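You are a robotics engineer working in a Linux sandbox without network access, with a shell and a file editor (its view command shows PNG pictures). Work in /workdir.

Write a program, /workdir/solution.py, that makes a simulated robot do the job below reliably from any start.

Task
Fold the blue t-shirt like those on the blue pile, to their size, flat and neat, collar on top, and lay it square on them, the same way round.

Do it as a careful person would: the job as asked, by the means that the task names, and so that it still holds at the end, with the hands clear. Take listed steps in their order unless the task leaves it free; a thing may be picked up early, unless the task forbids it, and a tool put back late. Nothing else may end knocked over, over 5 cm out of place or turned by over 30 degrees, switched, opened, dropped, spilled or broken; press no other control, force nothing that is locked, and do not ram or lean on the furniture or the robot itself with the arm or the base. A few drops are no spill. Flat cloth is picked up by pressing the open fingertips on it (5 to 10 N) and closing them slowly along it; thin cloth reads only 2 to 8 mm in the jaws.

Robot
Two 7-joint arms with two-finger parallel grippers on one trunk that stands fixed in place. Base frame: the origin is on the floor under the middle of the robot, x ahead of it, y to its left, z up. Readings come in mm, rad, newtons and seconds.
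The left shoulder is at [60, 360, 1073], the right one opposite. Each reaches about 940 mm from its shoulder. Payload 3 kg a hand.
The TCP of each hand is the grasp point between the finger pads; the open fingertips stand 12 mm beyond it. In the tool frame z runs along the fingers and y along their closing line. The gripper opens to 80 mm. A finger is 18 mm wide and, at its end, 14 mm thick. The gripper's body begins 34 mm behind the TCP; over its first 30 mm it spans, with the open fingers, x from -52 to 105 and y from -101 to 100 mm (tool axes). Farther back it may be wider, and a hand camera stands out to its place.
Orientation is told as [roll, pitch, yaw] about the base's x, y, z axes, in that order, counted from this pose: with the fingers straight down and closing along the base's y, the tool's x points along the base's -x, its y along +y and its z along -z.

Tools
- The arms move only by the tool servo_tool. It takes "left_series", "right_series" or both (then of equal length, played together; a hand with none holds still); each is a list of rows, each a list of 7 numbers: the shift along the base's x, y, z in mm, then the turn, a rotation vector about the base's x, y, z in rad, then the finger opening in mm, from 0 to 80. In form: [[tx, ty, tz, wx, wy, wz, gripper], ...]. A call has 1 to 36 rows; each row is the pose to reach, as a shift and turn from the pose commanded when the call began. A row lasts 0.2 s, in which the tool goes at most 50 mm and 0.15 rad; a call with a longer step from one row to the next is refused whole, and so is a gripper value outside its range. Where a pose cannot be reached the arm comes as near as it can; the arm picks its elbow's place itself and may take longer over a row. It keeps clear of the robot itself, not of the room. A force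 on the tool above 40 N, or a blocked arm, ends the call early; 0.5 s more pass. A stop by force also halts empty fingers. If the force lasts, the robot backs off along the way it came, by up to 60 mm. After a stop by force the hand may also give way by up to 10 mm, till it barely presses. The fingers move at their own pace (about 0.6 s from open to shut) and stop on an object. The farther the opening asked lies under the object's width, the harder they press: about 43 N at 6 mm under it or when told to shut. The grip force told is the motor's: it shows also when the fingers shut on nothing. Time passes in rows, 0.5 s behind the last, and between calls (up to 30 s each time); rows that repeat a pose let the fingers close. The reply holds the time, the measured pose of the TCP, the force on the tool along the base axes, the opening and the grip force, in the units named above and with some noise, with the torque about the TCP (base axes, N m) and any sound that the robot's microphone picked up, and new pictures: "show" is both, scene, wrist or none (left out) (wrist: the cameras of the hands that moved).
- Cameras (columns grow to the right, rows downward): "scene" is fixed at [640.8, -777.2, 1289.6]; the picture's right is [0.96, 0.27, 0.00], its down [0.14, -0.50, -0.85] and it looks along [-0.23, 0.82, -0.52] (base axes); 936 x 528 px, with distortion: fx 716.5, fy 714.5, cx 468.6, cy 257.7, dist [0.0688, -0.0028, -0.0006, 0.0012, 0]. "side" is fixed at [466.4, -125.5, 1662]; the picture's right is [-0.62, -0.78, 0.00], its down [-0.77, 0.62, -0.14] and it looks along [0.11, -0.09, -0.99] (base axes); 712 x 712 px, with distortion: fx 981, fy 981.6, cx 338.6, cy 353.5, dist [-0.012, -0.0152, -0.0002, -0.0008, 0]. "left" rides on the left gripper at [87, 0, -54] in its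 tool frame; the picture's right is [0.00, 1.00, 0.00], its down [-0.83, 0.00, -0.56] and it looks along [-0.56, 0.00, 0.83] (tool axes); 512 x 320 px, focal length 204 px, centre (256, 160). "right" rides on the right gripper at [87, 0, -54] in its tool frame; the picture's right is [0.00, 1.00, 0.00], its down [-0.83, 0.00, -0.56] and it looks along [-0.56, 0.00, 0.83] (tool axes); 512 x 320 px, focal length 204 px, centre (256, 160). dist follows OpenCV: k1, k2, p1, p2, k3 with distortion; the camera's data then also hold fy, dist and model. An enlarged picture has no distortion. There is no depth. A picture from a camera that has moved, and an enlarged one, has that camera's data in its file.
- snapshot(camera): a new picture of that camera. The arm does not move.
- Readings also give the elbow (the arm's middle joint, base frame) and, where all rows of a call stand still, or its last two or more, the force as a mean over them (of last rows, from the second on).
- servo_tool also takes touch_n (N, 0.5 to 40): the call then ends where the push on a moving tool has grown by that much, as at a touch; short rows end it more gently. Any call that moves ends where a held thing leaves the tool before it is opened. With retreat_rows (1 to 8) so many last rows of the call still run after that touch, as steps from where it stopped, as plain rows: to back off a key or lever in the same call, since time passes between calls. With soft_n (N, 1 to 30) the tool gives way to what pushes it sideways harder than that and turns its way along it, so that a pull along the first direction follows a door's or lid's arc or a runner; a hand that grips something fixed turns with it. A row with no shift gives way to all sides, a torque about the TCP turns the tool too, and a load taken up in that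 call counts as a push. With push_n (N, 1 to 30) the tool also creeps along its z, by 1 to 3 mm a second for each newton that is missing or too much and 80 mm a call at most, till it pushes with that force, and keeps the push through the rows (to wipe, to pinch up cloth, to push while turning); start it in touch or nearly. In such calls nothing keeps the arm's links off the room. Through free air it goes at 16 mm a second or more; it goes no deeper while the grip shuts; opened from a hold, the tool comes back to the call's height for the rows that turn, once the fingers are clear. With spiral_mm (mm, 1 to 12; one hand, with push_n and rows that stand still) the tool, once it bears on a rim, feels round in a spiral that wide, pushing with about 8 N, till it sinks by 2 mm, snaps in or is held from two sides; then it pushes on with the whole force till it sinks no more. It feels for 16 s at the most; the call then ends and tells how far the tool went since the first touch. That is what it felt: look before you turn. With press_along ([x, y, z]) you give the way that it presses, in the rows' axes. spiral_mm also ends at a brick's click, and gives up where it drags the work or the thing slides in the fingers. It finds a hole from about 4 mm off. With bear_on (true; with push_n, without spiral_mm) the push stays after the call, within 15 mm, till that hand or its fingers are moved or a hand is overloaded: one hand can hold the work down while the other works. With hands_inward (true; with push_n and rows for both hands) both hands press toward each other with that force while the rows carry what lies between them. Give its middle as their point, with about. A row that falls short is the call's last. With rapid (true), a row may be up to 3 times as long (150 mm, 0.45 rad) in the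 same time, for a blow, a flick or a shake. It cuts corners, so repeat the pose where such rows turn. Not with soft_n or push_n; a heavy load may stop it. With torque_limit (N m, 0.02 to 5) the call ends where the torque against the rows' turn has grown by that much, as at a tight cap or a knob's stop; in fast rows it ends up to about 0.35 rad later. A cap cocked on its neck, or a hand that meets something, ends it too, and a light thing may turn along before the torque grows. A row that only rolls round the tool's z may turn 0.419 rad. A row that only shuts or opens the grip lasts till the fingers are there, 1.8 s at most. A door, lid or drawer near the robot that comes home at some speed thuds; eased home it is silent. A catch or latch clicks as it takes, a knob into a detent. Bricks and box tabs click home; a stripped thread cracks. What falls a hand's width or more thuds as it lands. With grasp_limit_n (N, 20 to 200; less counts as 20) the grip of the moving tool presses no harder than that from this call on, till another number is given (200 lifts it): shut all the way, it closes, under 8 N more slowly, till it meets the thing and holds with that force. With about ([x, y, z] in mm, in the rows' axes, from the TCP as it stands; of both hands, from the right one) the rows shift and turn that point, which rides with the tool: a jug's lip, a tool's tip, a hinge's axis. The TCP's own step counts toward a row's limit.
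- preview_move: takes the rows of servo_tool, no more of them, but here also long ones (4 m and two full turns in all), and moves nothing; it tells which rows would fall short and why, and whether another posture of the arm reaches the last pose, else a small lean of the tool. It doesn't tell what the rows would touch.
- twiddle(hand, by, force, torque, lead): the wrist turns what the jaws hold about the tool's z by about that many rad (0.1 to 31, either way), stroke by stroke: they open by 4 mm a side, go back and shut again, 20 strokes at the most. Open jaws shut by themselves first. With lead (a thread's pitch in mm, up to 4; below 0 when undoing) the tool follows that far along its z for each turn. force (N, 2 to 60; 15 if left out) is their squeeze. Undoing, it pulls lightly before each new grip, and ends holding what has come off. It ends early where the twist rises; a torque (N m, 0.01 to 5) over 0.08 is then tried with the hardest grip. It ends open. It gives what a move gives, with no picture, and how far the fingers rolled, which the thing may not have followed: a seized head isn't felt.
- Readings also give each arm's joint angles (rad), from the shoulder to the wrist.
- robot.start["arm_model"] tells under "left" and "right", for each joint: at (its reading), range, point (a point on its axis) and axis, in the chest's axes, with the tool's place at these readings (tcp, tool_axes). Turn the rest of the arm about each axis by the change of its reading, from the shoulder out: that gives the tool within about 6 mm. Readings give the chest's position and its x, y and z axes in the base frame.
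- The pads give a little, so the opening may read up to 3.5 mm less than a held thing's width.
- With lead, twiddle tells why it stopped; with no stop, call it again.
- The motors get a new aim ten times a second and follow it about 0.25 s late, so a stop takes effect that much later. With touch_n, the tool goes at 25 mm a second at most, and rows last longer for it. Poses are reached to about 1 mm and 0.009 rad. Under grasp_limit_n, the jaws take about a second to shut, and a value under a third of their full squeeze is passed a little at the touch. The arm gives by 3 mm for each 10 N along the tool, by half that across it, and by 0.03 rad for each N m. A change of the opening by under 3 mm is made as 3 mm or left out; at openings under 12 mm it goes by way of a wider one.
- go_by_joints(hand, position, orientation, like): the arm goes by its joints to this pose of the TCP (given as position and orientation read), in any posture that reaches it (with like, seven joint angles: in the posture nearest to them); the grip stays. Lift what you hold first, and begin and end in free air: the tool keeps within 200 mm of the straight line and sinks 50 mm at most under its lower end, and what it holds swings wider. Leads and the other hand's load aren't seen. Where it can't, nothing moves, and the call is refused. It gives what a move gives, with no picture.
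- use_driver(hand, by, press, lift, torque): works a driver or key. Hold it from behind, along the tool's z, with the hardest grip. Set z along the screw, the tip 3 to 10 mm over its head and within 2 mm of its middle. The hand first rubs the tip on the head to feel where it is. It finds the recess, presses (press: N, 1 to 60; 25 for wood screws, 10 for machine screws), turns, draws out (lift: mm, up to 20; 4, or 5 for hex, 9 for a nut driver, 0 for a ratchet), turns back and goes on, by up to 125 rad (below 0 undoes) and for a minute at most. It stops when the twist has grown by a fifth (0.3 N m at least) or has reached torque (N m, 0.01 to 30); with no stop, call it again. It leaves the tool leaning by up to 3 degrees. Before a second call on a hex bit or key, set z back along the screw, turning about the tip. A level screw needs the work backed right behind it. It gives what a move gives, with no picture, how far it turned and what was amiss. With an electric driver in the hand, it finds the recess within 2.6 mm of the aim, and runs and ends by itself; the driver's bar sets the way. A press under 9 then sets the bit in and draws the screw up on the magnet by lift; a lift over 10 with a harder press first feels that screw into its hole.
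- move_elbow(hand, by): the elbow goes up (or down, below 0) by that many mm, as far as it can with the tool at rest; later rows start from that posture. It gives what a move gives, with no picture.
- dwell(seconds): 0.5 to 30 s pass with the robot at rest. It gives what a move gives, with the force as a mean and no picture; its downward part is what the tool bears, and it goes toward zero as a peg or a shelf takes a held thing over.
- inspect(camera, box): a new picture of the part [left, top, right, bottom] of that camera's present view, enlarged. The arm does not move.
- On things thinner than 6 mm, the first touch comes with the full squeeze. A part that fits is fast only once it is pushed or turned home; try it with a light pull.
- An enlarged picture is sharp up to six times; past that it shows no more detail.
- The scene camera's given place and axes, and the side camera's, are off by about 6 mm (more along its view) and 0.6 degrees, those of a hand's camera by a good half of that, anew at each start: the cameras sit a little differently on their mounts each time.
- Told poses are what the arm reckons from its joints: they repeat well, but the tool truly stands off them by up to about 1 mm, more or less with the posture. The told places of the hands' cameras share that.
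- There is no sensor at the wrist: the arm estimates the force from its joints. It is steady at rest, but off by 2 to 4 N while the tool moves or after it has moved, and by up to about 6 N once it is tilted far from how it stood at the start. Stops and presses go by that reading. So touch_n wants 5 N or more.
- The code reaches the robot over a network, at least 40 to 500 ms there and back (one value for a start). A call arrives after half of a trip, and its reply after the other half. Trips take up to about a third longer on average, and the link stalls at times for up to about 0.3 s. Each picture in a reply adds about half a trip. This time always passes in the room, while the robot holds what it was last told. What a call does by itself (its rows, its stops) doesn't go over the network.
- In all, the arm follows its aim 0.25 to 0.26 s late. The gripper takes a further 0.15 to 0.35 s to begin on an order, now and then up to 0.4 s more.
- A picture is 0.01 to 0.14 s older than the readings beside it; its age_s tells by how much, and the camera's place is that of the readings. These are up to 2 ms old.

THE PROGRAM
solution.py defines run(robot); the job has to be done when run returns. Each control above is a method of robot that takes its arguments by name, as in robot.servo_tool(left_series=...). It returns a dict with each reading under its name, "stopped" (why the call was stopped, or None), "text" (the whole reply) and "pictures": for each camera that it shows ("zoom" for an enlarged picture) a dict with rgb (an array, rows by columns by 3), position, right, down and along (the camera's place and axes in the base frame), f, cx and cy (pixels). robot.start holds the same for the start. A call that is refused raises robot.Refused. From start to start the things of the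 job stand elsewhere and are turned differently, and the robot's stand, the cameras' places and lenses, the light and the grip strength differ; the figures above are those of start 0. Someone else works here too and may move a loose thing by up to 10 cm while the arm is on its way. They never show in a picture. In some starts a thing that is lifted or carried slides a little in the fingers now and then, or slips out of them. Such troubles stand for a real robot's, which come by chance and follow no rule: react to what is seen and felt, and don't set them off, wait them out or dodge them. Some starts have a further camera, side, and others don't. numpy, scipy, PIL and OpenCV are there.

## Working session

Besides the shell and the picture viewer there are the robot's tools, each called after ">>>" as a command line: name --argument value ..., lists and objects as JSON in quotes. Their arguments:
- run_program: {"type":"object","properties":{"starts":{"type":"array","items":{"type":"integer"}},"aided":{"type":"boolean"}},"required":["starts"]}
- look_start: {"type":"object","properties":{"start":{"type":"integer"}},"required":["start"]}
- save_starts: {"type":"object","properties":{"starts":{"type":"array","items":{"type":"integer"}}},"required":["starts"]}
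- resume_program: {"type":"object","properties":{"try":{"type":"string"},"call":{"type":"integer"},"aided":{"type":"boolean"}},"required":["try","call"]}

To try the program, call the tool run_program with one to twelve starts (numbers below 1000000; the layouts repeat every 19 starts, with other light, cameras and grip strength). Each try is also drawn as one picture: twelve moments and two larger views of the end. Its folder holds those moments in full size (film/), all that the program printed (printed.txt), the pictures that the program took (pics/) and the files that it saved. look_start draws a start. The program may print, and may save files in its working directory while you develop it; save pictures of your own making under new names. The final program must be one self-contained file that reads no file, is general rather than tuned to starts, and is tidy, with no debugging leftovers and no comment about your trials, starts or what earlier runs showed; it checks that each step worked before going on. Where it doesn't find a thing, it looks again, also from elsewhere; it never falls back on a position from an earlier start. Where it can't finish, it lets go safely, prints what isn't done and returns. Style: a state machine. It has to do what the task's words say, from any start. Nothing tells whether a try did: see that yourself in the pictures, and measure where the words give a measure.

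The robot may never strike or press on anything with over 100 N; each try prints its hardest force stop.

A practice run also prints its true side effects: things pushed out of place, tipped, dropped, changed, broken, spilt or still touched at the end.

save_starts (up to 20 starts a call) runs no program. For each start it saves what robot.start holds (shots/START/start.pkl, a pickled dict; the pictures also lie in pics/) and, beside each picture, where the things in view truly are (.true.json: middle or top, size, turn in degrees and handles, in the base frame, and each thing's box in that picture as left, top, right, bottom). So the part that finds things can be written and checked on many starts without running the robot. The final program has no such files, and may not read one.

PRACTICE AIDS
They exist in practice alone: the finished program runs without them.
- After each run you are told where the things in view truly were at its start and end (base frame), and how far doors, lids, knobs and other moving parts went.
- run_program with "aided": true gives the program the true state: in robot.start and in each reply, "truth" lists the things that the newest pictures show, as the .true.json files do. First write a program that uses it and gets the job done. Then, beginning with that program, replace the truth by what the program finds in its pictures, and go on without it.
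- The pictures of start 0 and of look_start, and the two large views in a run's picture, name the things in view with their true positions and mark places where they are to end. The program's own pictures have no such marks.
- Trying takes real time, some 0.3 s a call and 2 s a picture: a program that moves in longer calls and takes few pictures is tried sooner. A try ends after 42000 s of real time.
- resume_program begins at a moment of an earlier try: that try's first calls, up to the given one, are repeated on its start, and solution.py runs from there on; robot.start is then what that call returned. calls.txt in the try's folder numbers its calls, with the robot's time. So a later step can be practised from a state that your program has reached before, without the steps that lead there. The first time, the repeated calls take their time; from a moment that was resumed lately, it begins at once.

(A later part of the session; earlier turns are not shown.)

```bash
cd /workdir && ls && wc -l dev/*.py && cat mk.sh summ.sh
```

```text
__pycache__
cl.py
cp.py
cp2.py
ct.py
dev
dev_014
dev_020
dev_021
dev_025
dev_027
dev_028
dev_030
ds.pkl
ds.py
ed.py
ev.py
evh.py
evm.py
fake.py
fh.py
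fk.py
fold.py
hd.py
jobs.py
mk.sh
mont.py
offl.py
one.py
ov.py
pics
pk.py
reach.py
rl.py
runs
shots
side.py
solution.py
sp.py
spv.py
start0
summ.sh
synth.py
tmatch.py
tops.py
tv.py
v
zoomtop.py
    47 dev/a_geom.py
   290 dev/b_arms.py
   153 dev/base.py
   111 dev/c_eyes.py
   174 dev/d_shirt.py
    16 dev/e1.py
    12 dev/e2.py
    22 dev/e3.py
    27 dev/e4.py
    49 dev/e5.py
    15 dev/e6.py
    13 dev/e7.py
    25 dev/e8.py
   532 dev/e_job.py
   220 dev/f_fold.py
    24 dev/x_dev.py
    57 dev/x_exp.py
    88 dev/y_hooks.py
     2 dev/z_exp.py
    17 dev/z_kin.py
  1894 total
#!/bin/sh
# mk.sh parts... : concatenate dev parts into solution.py
cd /workdir; cat dev/a_geom.py dev/b_arms.py dev/c_eyes.py > solution.py
for f in "$@"; do cat dev/$f.py >> solution.py; done
python3 -m py_compile solution.py
#!/bin/sh
# summ.sh RUN : one line of states per start
for d in /workdir/runs/$1_*; do echo "$(basename $d | cut -d_ -f2) $(grep -E '^\[|REPORT|Error' $d/log.txt | sed -E 's/^\[[^]]*\] //; s/hang_by_corner/HC/; s/draw_out/ro/; s/take_tail/tt/; s/spread/SP/; s/assess/a/; s/hang_by_hem/HEM/; s/lay_away/LA/; s/begin_anew/ANEW/; s/lay_sideways/SIDE/; s/survey|find_pile//; s/fold_sides/FS/; s/free_sleeves/SL/; s/fold_in_half/FH/; s/take_packet/TP/; s/lay_on_pile/PUT/; s/put_on_pile/PUT/' | tr '\n' ' ') $(grep '^\[' $d/log.txt | tail -1 | cut -d']' -f1)]"; grep '!!' $d/log.txt | cut -c1-170 | head -${2:-3}; done
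```

```bash
cd /workdir && cat dev/f_fold.py
```

```text
    def fold_over(self, tip, crease, slant):
        """Fold the edge at a point of the axis's frame in over a crease, with one hand.

        The edge is also drawn toward the collar by slant, which takes the slack out of the side.
        """
        across = heading(self.axis.direction + np.pi / 2)
        for nearer in range(0, 90, 10):
            place = self.shirt.inside_edge(self.axis.place(tip - [nearer, 0]), 9 + 4 * self.folds)
            source = self.axis.own(place)
            target = self.axis.place([source[0] - slant, 2 * crease - source[1]])
            plans = [[self.plan({h: (p, yaw_to_close(h, across))}, 0.8) for p in (place, target)] for h in HANDS]
            plans = [pair for pair in plans if all(pair)]
            if plans:
                break
        else:
            return
        poses = min(plans, key=lambda pair: pair[0][0] + pair[1][0])[0][1]
        hand, = poses
        if self.pinch(poses, 32):
            rise = min(0.75 * abs(source[1] - crease), 90)
            self.carry(*self.above_things([
                {hand: {"p": at(place + (target - place) * (1 - np.cos(t)) / 2,
                                self.table + TOUCH + 12 * t / np.pi + rise * np.sin(t))}, "step": 25}
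                for t in np.linspace(0, np.pi, 9)[1:]]))
        self.let_go(self.holding, 24)

    def fold_sides(self):
        """Fold in what is wider than the pile: first the sides of the body, then the sleeves."""
        fit, neck = find_neck(self.shirt, self.axis)
        if fit > 0.75 and dist(neck, self.axis.origin) > 15:
            self.axis = Frame(neck, self.axis.direction)
        half = self.pile.width / 2
        for along, crease, slant in ((380, half - 2, 0), (135, half - 6, 20)):
            tips = [tip for tip in self.shirt.side_tips(self.axis, along) if abs(tip[1]) > half + 35]
            if tips:
                self.folds += 1
                for tip in tips:
                    self.fold_over(tip, np.sign(tip[1]) * crease, slant)
                return self.fold_sides if self.folds < 5 and self.look(above=6) else self.begin_anew
        return self.fold_in_half

    def begin_anew(self):
        """A fold has gone wrong: open the shirt again."""
        self.let_go(self.holding)
        self.lifts += 1
        self.hem_lays = self.spreads = 0
        return self.assess

    def as_wide_as_pile(self, oblong):
        """True if the width is the pile's and nothing sticks out from the sides."""
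        return -18 < oblong.width - self.pile.width < 20 and oblong.overhang(oblong.patch)[1] < 14

    def collar_as_on_pile(self, patch, oblong):
        """True if the print lies square in the oblong and puts the collar in the middle of its far end."""
        if not patch.motif:
            return False
        pile, model = self.pile, self.pile.patch.motif
        skew = wrap(patch.motif.direction - oblong.direction - model.direction + pile.direction)
        along, across = oblong.own(patch.motif.place(model.own(pile.place([pile.length, 0]))))
        return abs(skew) < 0.13 and abs(across) < 23 and -10 < along - oblong.length < 30

    def abreast(self, frame, span, along, z, **options):
        """A leg that has the hands on either side of a frame's axis."""
        return self.pair_leg(frame.place([along, 0]), frame.direction + np.pi / 2, span, z, **options)

    def sides_below(self, frame, z, within):
        """How far cloth at height z reaches to the left and the right of a frame, as the hands see it."""
        sides = []
        for hand in HANDS:
            own = frame.own(GRID[ndi.binary_opening(View([self.snapshot(hand)], z).blue, iterations=2)])
            sides.append(np.max(SIDE[hand] * own[np.all(np.abs(own) < [within, 140], axis=1), 1], initial=0))
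        return sides

    def offset_below(self, frame, z, within):
        """How far the cloth's middle is to the left of the frame; zero if a side does not show."""
        left, right = self.sides_below(frame, z, within)
        return (left - right) / 2 if min(left, right) > 40 else 0.0

    def fold_in_half(self):
        """Draw the strip toward the robot and roll its collar end over onto its hem, wherever that has swung."""
        strip = Oblong(self.shirt, self.axis.direction)
        if not (self.as_wide_as_pile(strip) and 375 < strip.length < 455 and not self.shirt.motif):
            return self.begin_anew
        grip, span = strip.near_corners(16 + 5 * (self.misses % 3))
        if not self.pinch(self.close_pair(grip, span), 32):
            self.let_go(self.holding)
            return self.fold_in_half if self.misses < 3 and self.look(above=6) else self.begin_anew

        def roll(frame, *path):
            return self.carry(*self.above_things([self.abreast(frame, span + 2, along, self.table + height, step=25)
                                                  for along, height in path]))

        half = self.pile.length + 35 - strip.own(grip.origin)[0]
        fold = Frame(grip.origin + half * heading(strip.direction), strip.direction)
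        for _ in range(17):
            if (self.farthest(self.abreast(fold, span, half, 0)) > 835
                    or fold.place([half, 0])[0] > self.arms.bound - 125):
                fold.origin = fold.place([-10, 0])
        if not roll(fold, (8 - half, 55), (35 - half, 94), (80 - half, 110), (20, 110)):
            return self.recover
        offset = self.offset_below(Frame(fold.place([115, 0]), fold.direction), self.table + 6, 35)
        fold = Frame(fold.place([0, offset / 4]), fold.direction + offset / 160)
        if not roll(fold, (half - 90, 110), (half - 30, 72), (half, 38)):
            return self.recover
        self.let_go(HANDS, 24)
        self.spot = fold
        return self.take_packet

    def take_packet(self):
        """Measure the pile and the folded packet with one camera, and pinch the corners of the packet's fold."""
        pile = self.measure_pile(self.pile_pictures(self.pile.middle()), self.pile_top)
        if not pile:
            return self.find_pile
        self.pile = pile
        if not self.look("left", 15, self.spot.origin):
            return self.begin_anew
        packet = self.packet = Oblong(self.shirt, self.spot.direction)
        if not (self.as_wide_as_pile(packet) and -8 < packet.length - pile.length < 32
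                and self.collar_as_on_pile(self.shirt, packet)):
            return self.begin_anew
        grip, span = packet.near_corners(20)
        self.spot = Frame(packet.place([18 + 5 * (self.misses % 3), packet.own(grip.origin)[1]]), packet.direction)
        if self.pinch(self.close_pair(self.spot, span), GATHER):
            return self.lay_on_pile
        self.let_go(self.holding, GATHER)
        return self.take_packet if self.misses < 3 else self.begin_anew

    def reaching(self, frame, span, along, z, **options):
        """As abreast, for hanging cloth: where it is far, the hands point out to it."""
        leg = self.abreast(frame, span, along, z, **options)
        needs = {h: np.clip((dist(leg[h]["p"][:2], shoulder(h)[:2]) - 800) / 132, 0, 1.1) for h in HANDS}
        for hand in HANDS:
            lean = max(needs[hand], needs[OTHER[hand]] / 2)
            leg[hand]["lean"] += lean * heading(frame.direction)
            leg[hand]["p"] -= 20 * at(np.sin(lean) * heading(frame.direction), 1 - np.cos(lean))
        return leg

    def lay_on_pile(self):
        """Hang the packet, touch its collar down on the pile's, and draw it out toward the fold."""
        pile, packet, grip, span = self.pile, self.packet, self.spot, self.span() + 2
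        held = packet.own(grip.origin) + [GATHER / 2, 0]
        length = packet.length - held[0]
        top = self.pile_top + length + 55

        def leg(frame, along, z, **options):
            return self.reaching(frame, span, along, z, **options)

        if not self.carry(leg(grip, 25, self.table + 80, step=25), leg(grip, 110, self.table + length, step=30),
                          leg(grip, 125, top, step=30)):
            return self.recover
        offset = self.offset_below(Frame(grip.place([125, -held[1]]), grip.direction), top - length + 12, 70)
        skew = np.clip(offset / 135, -0.14, 0.14)
        goal = Frame(pile.place(held + [(pile.length - packet.length) / 2 - 4, 0]), pile.direction - skew)
        far = length + 10
        while far > 100 and self.farthest(self.abreast(goal, span, far, 0)) > 945:
            far -= 5
        *down, unroll = self.above_things([
            leg(Frame(goal.place([0, -40]), goal.direction), far, top, step=35),
            leg(goal, far, top, rows=3), leg(goal, far, top, rows=2),
            *(leg(goal, min(along * length, far), self.pile_top + up * length, step=20) for along, up in LAYING_PATH),
            leg(goal, 0, self.pile_top + 30, step=10), leg(goal, -0.7 * GATHER, self.pile_top + 30)], 24)
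        if not self.carry(*down):
            return self.recover
        self.arms.move({**{h: {**unroll[h], "grip": GATHER} for h in HANDS}, "rows": 4})
        self.let_go(HANDS, GATHER)
        self.laid = True
        return self.check

    def stack(self):
        """The pile with the shirt on it, as seen from above."""
        view = View(self.pile_pictures(self.pile.middle()), self.pile_top + 12)
        cloth = blobs(view.blue & grown(filled(self.pile.outline()), 90), 15000)
        return Patch(view, cloth[0]) if cloth else None

    def check(self):
        """See that nothing sticks out from the pile, and that the print lies where it should."""
        stack = self.stack()
        if stack and self.pile.overhang(stack).max() < 21 and self.collar_as_on_pile(stack, self.pile):
            report("Done: the shirt lies folded on the pile.")
            return None
        if self.lifts > MOST_LIFTS:
            report("Not done: the folded shirt does not lie square on the pile.")
            return None
        return self.clear_pile

    def clear_pile(self):
        """If the shirt lies on the pile, but not as it should, take it off."""
        top = self.feel("left", self.pile.middle(), self.pile_top + 90, self.table - 5)
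        there = top and (self.laid or top > self.pile_top + 3)
        plan = there and self.plan({"left": (self.pile.middle(), 0.0)}, base=top)
        if not plan:
            report("Not done: the shirt was not found.")
            return None
        self.pinch(plan[1], 50)
        self.hem_lays = self.spreads = 0
        self.laid = False
        return self.recover

    def after_misreading(self):
        """Begin anew from a corner, if the pile and the shirt are known and there is time."""
        self.lifts += 5
        if self.room is None or self.lifts > MOST_LIFTS:
            report("Not done: the pictures could not be read.")
            return None
        self.recover()
        self.let_go(self.holding)
        return self.hang_by_corner if self.look() else self.clear_pile


def run(robot):
    job = Job(robot)
    state = job.survey
    while state:
        try:
            state = state()
        except (ValueError, IndexError):  # an outline that cannot be measured
            state = job.after_misreading
    job.let_go(job.holding)
    job.go({})
```

```bash
cd /workdir && cat dev/a_geom.py dev/b_arms.py dev/c_eyes.py
```

```text
"""Spread a crumpled t-shirt, fold it and lay it on the pile of folded ones.

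Lengths are in mm and angles in rad, in the robot's base frame.
"""
from contextlib import suppress

import cv2
import numpy as np
from scipy import ndimage as ndi
from scipy.spatial import cKDTree
from scipy.spatial.transform import Rotation

HANDS = ("left", "right")
SIDE = {"left": 1.0, "right": -1.0}
OTHER = {"left": "right", "right": "left"}


# ---------------------------------------------------------------- geometry

def unit(v):
    return np.asarray(v, float) / max(np.linalg.norm(v), 1e-9)


def heading(a):
    return np.array([np.cos(a), np.sin(a)])


def angle(v):
    return float(np.arctan2(v[1], v[0]))


def wrap(a, period=2 * np.pi):
    return (a + period / 2) % period - period / 2


def turn(a):
    return np.array([[np.cos(a), -np.sin(a)], [np.sin(a), np.cos(a)]])


def dist(a, b):
    return float(np.linalg.norm(np.asarray(a) - np.asarray(b)))


def at(xy, z):
    return np.array([xy[0], xy[1], z], float)


# ---------------------------------------------------------------- arms
# A pose is [x, y, z, yaw, lean x, lean y, opening]; the fingertips lean from
# straight down along the lean vector.

DOWN = np.diag([-1.0, 1.0, -1.0])
CAMERA = np.array([87.0, 0.0, -54.0])
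WRIST_RANGE = (265.0, 712.0)
UPPER_ARM, FOREARM = 327.0, 393.0
HAND_BALLS = np.array([[0, -50, -75, 52], [0, 0, -75, 52], [0, 50, -75, 52], [0, 0, -15, 25],
                       [87, 0, -54, 35], [0, 0, -150, 55], [0, 0, -215, 58]], float)
UNDERSIDE = np.array([[x, y, -34] for x in (-35, 35) for y in (-100, -50, 0, 50, 100)]
                     + [[-52, 0, -34], [105, 0, -34]], float)
FINGERTIPS = np.array([[x, y, 12] for x in (-9, 9) for y in (-30, 30)], float)
SIDESTEPS = np.array([[30, 0], [-30, 0], [0, 30], [0, -30]]) @ np.eye(2, 7)


def shoulder(hand):
    return np.array([60.0, 360.0 * SIDE[hand], 1073.0])


def azimuth(hand, p):
    return angle(np.asarray(p)[:2] - shoulder(hand)[:2])


def tool_axes(pose):
    tilt = Rotation.from_rotvec([pose[5], -pose[4], 0]).as_matrix()
    spin = np.eye(3)
    spin[:2, :2] = turn(pose[3])
    return tilt @ spin @ DOWN


def wrist(hand, pose):
    z = tool_axes(pose)[:, 2]
    flange = pose[:3] - 207 * z
    back = shoulder(hand) - flange
    return flange + 88 * unit(back - z * (back @ z))


def stretch(hand, pose):
    return dist(wrist(hand, pose), shoulder(hand))


def yaw_range(hand, p):
    middle = azimuth(hand, p) - 0.785 * SIDE[hand]
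    return middle - 2.65, middle + 2.65


def within_reach(hand, pose):
    """The pose with its yaw, its lean and at last its place changed as little as the arm needs."""
    pose = pose.copy()
    pose[3] = np.clip(pose[3], *yaw_range(hand, pose))
    outward = heading(azimuth(hand, pose))
    for _ in range(200):
        reach = stretch(hand, pose)
        if WRIST_RANGE[0] <= reach <= WRIST_RANGE[1]:
            break
        sign = np.sign(reach - WRIST_RANGE[1])
        if sign * pose[4:6] @ outward < 0.75:
            pose[4:6] += 0.01 * sign * outward
        else:
            pose[:2] -= 2 * sign * outward
    return pose


def balls(hand, pose):
    """Spheres (x, y, z, radius) round the hand and the forearm."""
    low = wrist(hand, pose)
    line = unit(low - shoulder(hand))
    reach = stretch(hand, pose)
    along = (reach ** 2 + UPPER_ARM ** 2 - FOREARM ** 2) / (2 * reach)
    up = unit(np.array([0, 0, 1.0]) - line * line[2])
    elbow = shoulder(hand) + along * line + up * np.sqrt(max(UPPER_ARM ** 2 - along ** 2, 0))
    arm = [[*(low + (elbow - low) * t), 62 + 30 * t] for t in np.linspace(0, 1, 6)]
    centres = pose[:3] + HAND_BALLS[:, :3] @ tool_axes(pose).T
    return np.vstack([np.c_[centres, HAND_BALLS[:, 3]], arm])


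def gap(a, b):
    apart = np.linalg.norm(a[:, None, :3] - b[None, :, :3], axis=2)
    return float((apart - a[:, None, 3] - b[None, :, 3]).min())


def arms_gap(poses):
    return gap(*(balls(h, poses[h]) for h in HANDS))


def sunk(pose, points, heights):
    """How far the lowest of these points of the hand lies under the things there."""
    placed = pose[:3] + points @ tool_axes(pose).T
    return max(0.0, np.max(heights(placed) - placed[:, 2]))


def yaw_to_close(hand, direction):
    """The handiest yaw at which the fingers close along a direction."""
    usual = -SIDE[hand] * 1.7
    return usual + wrap(angle(direction) + np.pi / 2 - usual, np.pi)


def yaw_to_face(hand, direction):
    """The yaw at which the fingers close across a direction, with the camera behind them."""
    usual = -SIDE[hand] * np.pi / 2
    return usual + wrap(angle(direction) - usual)


def table_poses(hand, p, wish, slack, heights):
    """(cost, pose) for pinching at p with level fingertips, closing within slack of yaw wish."""
    found = []
    low, high = yaw_range(hand, p)
    for change in np.arange(-15, 16) * np.pi / 8:
        yaw, off = wish + change, abs(wrap(change, np.pi))
        if off > slack + 1e-6 or not low <= yaw <= high:
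            continue
        for lean in (0, -0.2, 0.2, -0.4, -0.6, -0.7):
            pose = np.array([*p, yaw, *(lean * heading(yaw)), 40.0])
            if WRIST_RANGE[0] <= stretch(hand, pose) <= WRIST_RANGE[1]:
                deep = sunk(pose, np.vstack([UNDERSIDE, FINGERTIPS]), heights)
                if deep < 20:
                    strain = max(0.0, stretch(hand, pose) - 698) / 30
                    found.append((off + 0.15 * abs(change) + 1.5 * abs(lean) + deep / 10 + strain, pose))
    return sorted(found, key=lambda item: item[0])


def plan_pinch(targets, slack, heights, fixed=None):
    """(cost, poses) for targets {hand: (point, yaw)}, or None if they cannot be met."""
    options = {h: [(c, pose, balls(h, pose))
                   for c, pose in table_poses(h, *targets[h], slack, heights)] for h in targets}
    for h, pose in (fixed or {}).items():
        options[h] = [(0.0, pose, balls(h, pose))]
    if not all(options.values()):
        return None
    if len(options) == 1:
        return next((found[0][0], {h: found[0][1]}) for h, found in options.items())
    best = None
    for left in options["left"]:
        for right in options["right"]:
            cost = left[0] + right[0]
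            if best and cost >= best[0]:
                break
            clear = gap(left[2], right[2])
            cost += max(0.0, 60 - clear) / 30
            if clear >= 25 and (not best or cost < best[0]):
                poses = {"left": left[1], "right": right[1]}
                best = (cost, {h: poses[h] for h in targets})
    return best


def row_count(begin, end, step, swing=0.135):
    return int(np.ceil(max(dist(begin[:3], end[:3]) / step, dist(begin[3:6], end[3:6]) / swing)))


class Arms:
    """Moves the hands through waypoints and keeps the newest readings."""

    def __init__(self, robot):
        self.robot = robot
        self.now = robot.start
        self.pose = {}
        self.bound = np.inf  # no part of a hand goes farther ahead
        for hand in HANDS:
            self.read_pose(hand, 80.0 if self.width(hand) > 16 else 0.0)

    def width(self, hand):
        return self.now[hand + "_grip_width"]

    def place(self, hand):
        return self.pose[hand][:3].copy()

    def read_pose(self, hand, opening):
        p = np.array(self.now[hand + "_position"], float)
        axes = Rotation.from_euler("xyz", self.now[hand + "_orientation"]).as_matrix() @ DOWN
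        lean = unit(axes[:2, 2]) * np.arccos(np.clip(-axes[2, 2], -1, 1))
        spin = Rotation.from_rotvec([lean[1], -lean[0], 0]).as_matrix().T @ axes @ DOWN
        middle = np.mean(yaw_range(hand, p))
        self.pose[hand] = np.array([*p, middle + wrap(angle(spin[:2, 0]) - middle), *lean, opening])

    def allowed(self, hand, pose):
        pose = within_reach(hand, pose)
        front = pose[0] + np.max(HAND_BALLS[:, :3] @ tool_axes(pose)[0] + HAND_BALLS[:, 3])
        pose[0] -= max(0.0, front - self.bound)
        return pose

    def rows(self, legs):
        """Poses of each moving hand, row by row, through legs [{hand: changes, options}]."""
        hands = [h for h in HANDS if any(h in leg for leg in legs)]
        aim = {h: self.pose[h].copy() for h in hands}
        rows = {h: [self.pose[h]] for h in hands}
        for leg in legs:
            begin = {h: aim[h].copy() for h in hands}
            for h in hands:
                for key, part in (("p", slice(0, 3)), ("z", 2), ("yaw", 3), ("lean", slice(4, 6)),
                                  ("grip", 6)):
                    aim[h][part] = leg.get(h, {}).get(key, aim[h][part])
            count = max(leg.get("rows", 1), *(row_count(begin[h], aim[h], leg.get("step", 45)) for h in hands))
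            for k in range(1, count + 1):
                ends = {h: self.allowed(h, begin[h] + (aim[h] - begin[h]) * k / count) for h in hands}
                parts = max(1, *(row_count(rows[h][-1], ends[h], 49, 0.145) for h in hands))
                for h in hands:
                    rows[h] += list(np.linspace(rows[h][-1], ends[h], parts + 1)[1:])
        return {h: rows[h][1:] for h in hands}

    def move(self, *legs, **options):
        """Run the legs; False if the motion was cut short."""
        rows = self.rows(legs)
        for first in range(0, len(next(iter(rows.values()))), 36):
            series = {}
            for h in rows:
                base, part = self.pose[h], rows[h][first:first + 36]
                back = tool_axes(base).T
                series[h + "_series"] = [
                    [*(r[:3] - base[:3]).tolist(),
                     *Rotation.from_matrix(tool_axes(r) @ back).as_rotvec().tolist(),
                     float(np.clip(r[6], 0, 80))] for r in part]
                self.pose[h] = part[-1]
            try:
                self.now = self.robot.servo_tool(show="none", **series, **options)
                short = bool(self.now["stopped"]) or "out of reach" in self.now["text"]
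            except self.robot.Refused:
                short = True
            if short or "push_n" in options:
                for h in rows:
                    self.read_pose(h, self.pose[h][6])
            if short:
                return False
        return True

    def clearance(self, legs):
        """The least gap between the two arms on the way through the legs."""
        rows = self.rows(legs)
        count = len(next(iter(rows.values())))
        return min(arms_gap({**self.pose, **{h: rows[h][k] for h in rows}}) for k in range(count))

    def travel(self, goals, level):
        """Bring empty hands to their poses above the level, in an order that keeps them apart."""
        for hand in filter(self.wrist_flipped, goals):
            if OTHER[hand] in goals and not self.wrist_flipped(OTHER[hand]):
                self.travel({OTHER[hand]: parked(OTHER[hand])}, level)
            outward = heading(azimuth(hand, self.pose[hand]))
            self.move({hand: {"p": at(shoulder(hand)[:2] + 600 * outward, level + 80), "lean": 0.8 * outward}})
            self.untwist(hand)
        clear = {h: self.pose[h].copy() for h in HANDS}
        for hand in goals:
            clear[hand][2] = max(clear[hand][2], level)
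        for _ in range(8):
            if arms_gap(clear) < 70:
                clear = max(({**clear, h: clear[h] + step} for h in goals for step in SIDESTEPS), key=arms_gap)
        rise = {h: {"p": clear[h][:3]} for h in goals}
        to = {h: aim_at(goals[h]) for h in goals}
        aside = {h: aim_at(parked(h)) for h in goals}
        orders = [[to], [{h: to[h]} for h in goals], [{h: to[h]} for h in reversed(goals)],
                  [aside, to], [{h: aside[h]} for h in goals] + [to],
                  [{h: aside[h]} for h in reversed(goals)] + [to]]
        gaps = []
        for order in orders:
            gaps.append(self.clearance([rise, *order]))
            if gaps[-1] >= min(20, arms_gap(self.pose) - 3):
                break
        arrived = self.move(rise, *orders[int(np.argmax(gaps))])
        for hand in goals:
            self.straighten(hand)
        return arrived

    def wrist_flipped(self, hand):
        return abs(self.now[hand + "_joint angles"][4]) > 2.0

    def untwist(self, hand):
        """Bring the arm into its usual posture, with the hand where it is."""
        joints, now = self.now[hand + "_joint angles"], self.now
        like = [azimuth(hand, self.pose[hand]), 0.0, 0.0, joints[3], 0.0, abs(joints[5]), wrap(joints[4] + joints[6])]
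        with suppress(self.robot.Refused):
            self.now = self.robot.go_by_joints(hand=hand, position=now[hand + "_position"],
                                               orientation=now[hand + "_orientation"], like=like)

    def straighten(self, hand):
        """Untwist a parked arm, or bring back an elbow that has wandered from above the arm."""
        pose = self.pose[hand]
        if abs(self.now[hand + "_joint angles"][2]) > 1.5 and dist(pose[:3], parked(hand)[:3]) < 20:
            self.untwist(hand)
        elif dist(self.now[hand + "_elbow"], balls(hand, pose)[-1, :3]) > 110:
            with suppress(self.robot.Refused):
                self.now = self.robot.move_elbow(hand=hand, by=300)


def aim_at(pose):
    return {"p": pose[:3], "yaw": pose[3], "lean": pose[4:6], "grip": pose[6]}


def parked(hand):
    return np.array([440.0, 600.0 * SIDE[hand], 1170.0, -SIDE[hand] * np.pi * 0.6, 0.0, 0.0, 80.0])


# ---------------------------------------------------------------- pictures
# Pictures are redrawn as seen from straight above: rows run toward the robot,
# columns to its right.

CELL = 1.5
FAR, LEFT = 1150.0, 600.0
GRID = np.stack(np.meshgrid(FAR - CELL * np.arange(700), LEFT - CELL * np.arange(1000),
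                            indexing="ij"), -1)
ZOOMS = ([128, 0, 384, 160], [128, 60, 384, 220])
FINGERS_ROW = 220
MAT_TINT = (1.29, 1.15)  # green over red and over blue, in white light


def cell(xy):
    """Row and column of base-frame points."""
    index = np.rint((np.array([FAR, LEFT]) - np.asarray(xy)[..., :2]) / CELL).astype(int)
    return (np.clip(index[..., 0], 0, GRID.shape[0] - 1),
            np.clip(index[..., 1], 0, GRID.shape[1] - 1))


def filled(outline):
    area = np.zeros(GRID.shape[:2], "u1")
    cv2.fillPoly(area, [np.stack(cell(outline)[::-1], 1)], 1)
    return area > 0


def round_about(xy, radius):
    return np.linalg.norm(GRID - xy, axis=2) < radius


def grown(mask, by):
    return cv2.distanceTransform((~mask).astype("u1"), cv2.DIST_L2, 5) <= by / CELL


def blobs(mask, least):
    """Connected parts of at least that area, largest first."""
    labels, _ = ndi.label(ndi.binary_opening(mask, iterations=2))
    areas = np.bincount(labels.ravel()) * CELL ** 2
    return [labels == k for k in np.argsort(-areas) if k and areas[k] >= least]


def lobes(mask, neck):
    """The parts of a mask that are joined by less than that width."""
    cores, count = ndi.label(~grown(~mask, neck / 2))
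    nearest = ndi.distance_transform_edt(cores == 0, return_distances=False, return_indices=True)
    return [mask & (cores[tuple(nearest)] == k) for k in range(1, count + 1)]


def sample(picture, points):
    """The picture's colours at a grid of points in the room; black where it does not see them."""
    ray = points - np.asarray(picture["position"])
    depth = np.maximum(ray @ np.asarray(picture["along"]), 1e-3)
    u = picture["f"] * (ray @ np.asarray(picture["right"])) / depth + picture["cx"] - 0.5
    v = picture["f"] * (ray @ np.asarray(picture["down"])) / depth + picture["cy"] - 0.5
    height, width = picture["rgb"].shape[:2]
    colours = cv2.remap(picture["rgb"], u.astype("f4"), v.astype("f4"), cv2.INTER_LINEAR)
    return colours * ((u >= 0) & (u <= width - 1) & (v >= 0) & (v <= height - 1))[..., None]


def level_of(pictures, region, levels):
    """The height at which two pictures agree best over a grid of places."""
    def detail(picture, z):
        grey = sample(picture, np.dstack([region, np.full(region.shape[:2], z)])).mean(2)
        seen = ndi.binary_erosion(grey > 0, iterations=6)
        return np.tanh((ndi.gaussian_filter(grey, 1) - ndi.gaussian_filter(grey, 3)) / 3) * seen

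    def agreement(z):
        a, b = (detail(picture, z) for picture in pictures)
        both = (a != 0) & (b != 0)
        return np.sum(a * b) / np.sqrt(np.sum(a[both] ** 2) * np.sum(b[both] ** 2) + 1)

    return float(max(levels, key=agreement))


class View:
    """Pictures of one camera pose, redrawn on the level plane at height z."""

    def __init__(self, pictures, z):
        self.z, self.eye = z, np.asarray(pictures[0]["position"])
        points = np.dstack([GRID, np.full(GRID.shape[:2], z)])
        self.rgb = np.zeros(points.shape, np.uint8)
        for picture in pictures:
            colours = sample(picture, points)
            seen = colours.any(2)
            both = seen & self.rgb.any(2)
            exposure = self.rgb[both].mean() / colours[both].mean() if both.any() else 1.0
            self.rgb[seen] = np.clip(colours[seen] * exposure, 0, 255)
        self.seen = ndi.binary_erosion(self.rgb.any(2), iterations=3)
        r, g, b = np.moveaxis(cv2.GaussianBlur(self.rgb, (0, 0), 1).astype(float) + 3, -1, 0)
        mat = (g > 1.12 * r) & (g > b)
        if mat.sum() > 5000:
            r = r * np.clip(np.median(g[mat] / r[mat]) / MAT_TINT[0], 0.85, 1.15)
            b = b * np.clip(np.median(g[mat] / b[mat]) / MAT_TINT[1], 0.85, 1.15)
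        self.light = (r + g + b) / 3
        self.blue = (b / g > 1.22) & (b / r > 1.45)
        self.green = (g / r > 1.13) & (g / b > 1.05)
        self.yellow = (r / b > 1.7) & (g / b > 1.4)
        self.grey = np.maximum.reduce([r, g, b]) < 1.3 * np.minimum.reduce([r, g, b])

    def shown_at(self, xy, z):
        """Where points at height z appear in this view."""
        return self.eye[:2] + (xy - self.eye[:2]) * (self.eye[2] - self.z) / (self.eye[2] - z)

    def with_print(self, cloth):
        """A blue mask together with the yellow and white print in it."""
        between = ~grown(~grown(cloth, 45), 45)
        white = self.grey & (self.light > 1.9 * np.median(self.light[cloth]))
        ink = grown(between & (self.yellow | white), 4) & between
        return blobs(ndi.binary_fill_holes(cloth | ink), 0)[0]
```

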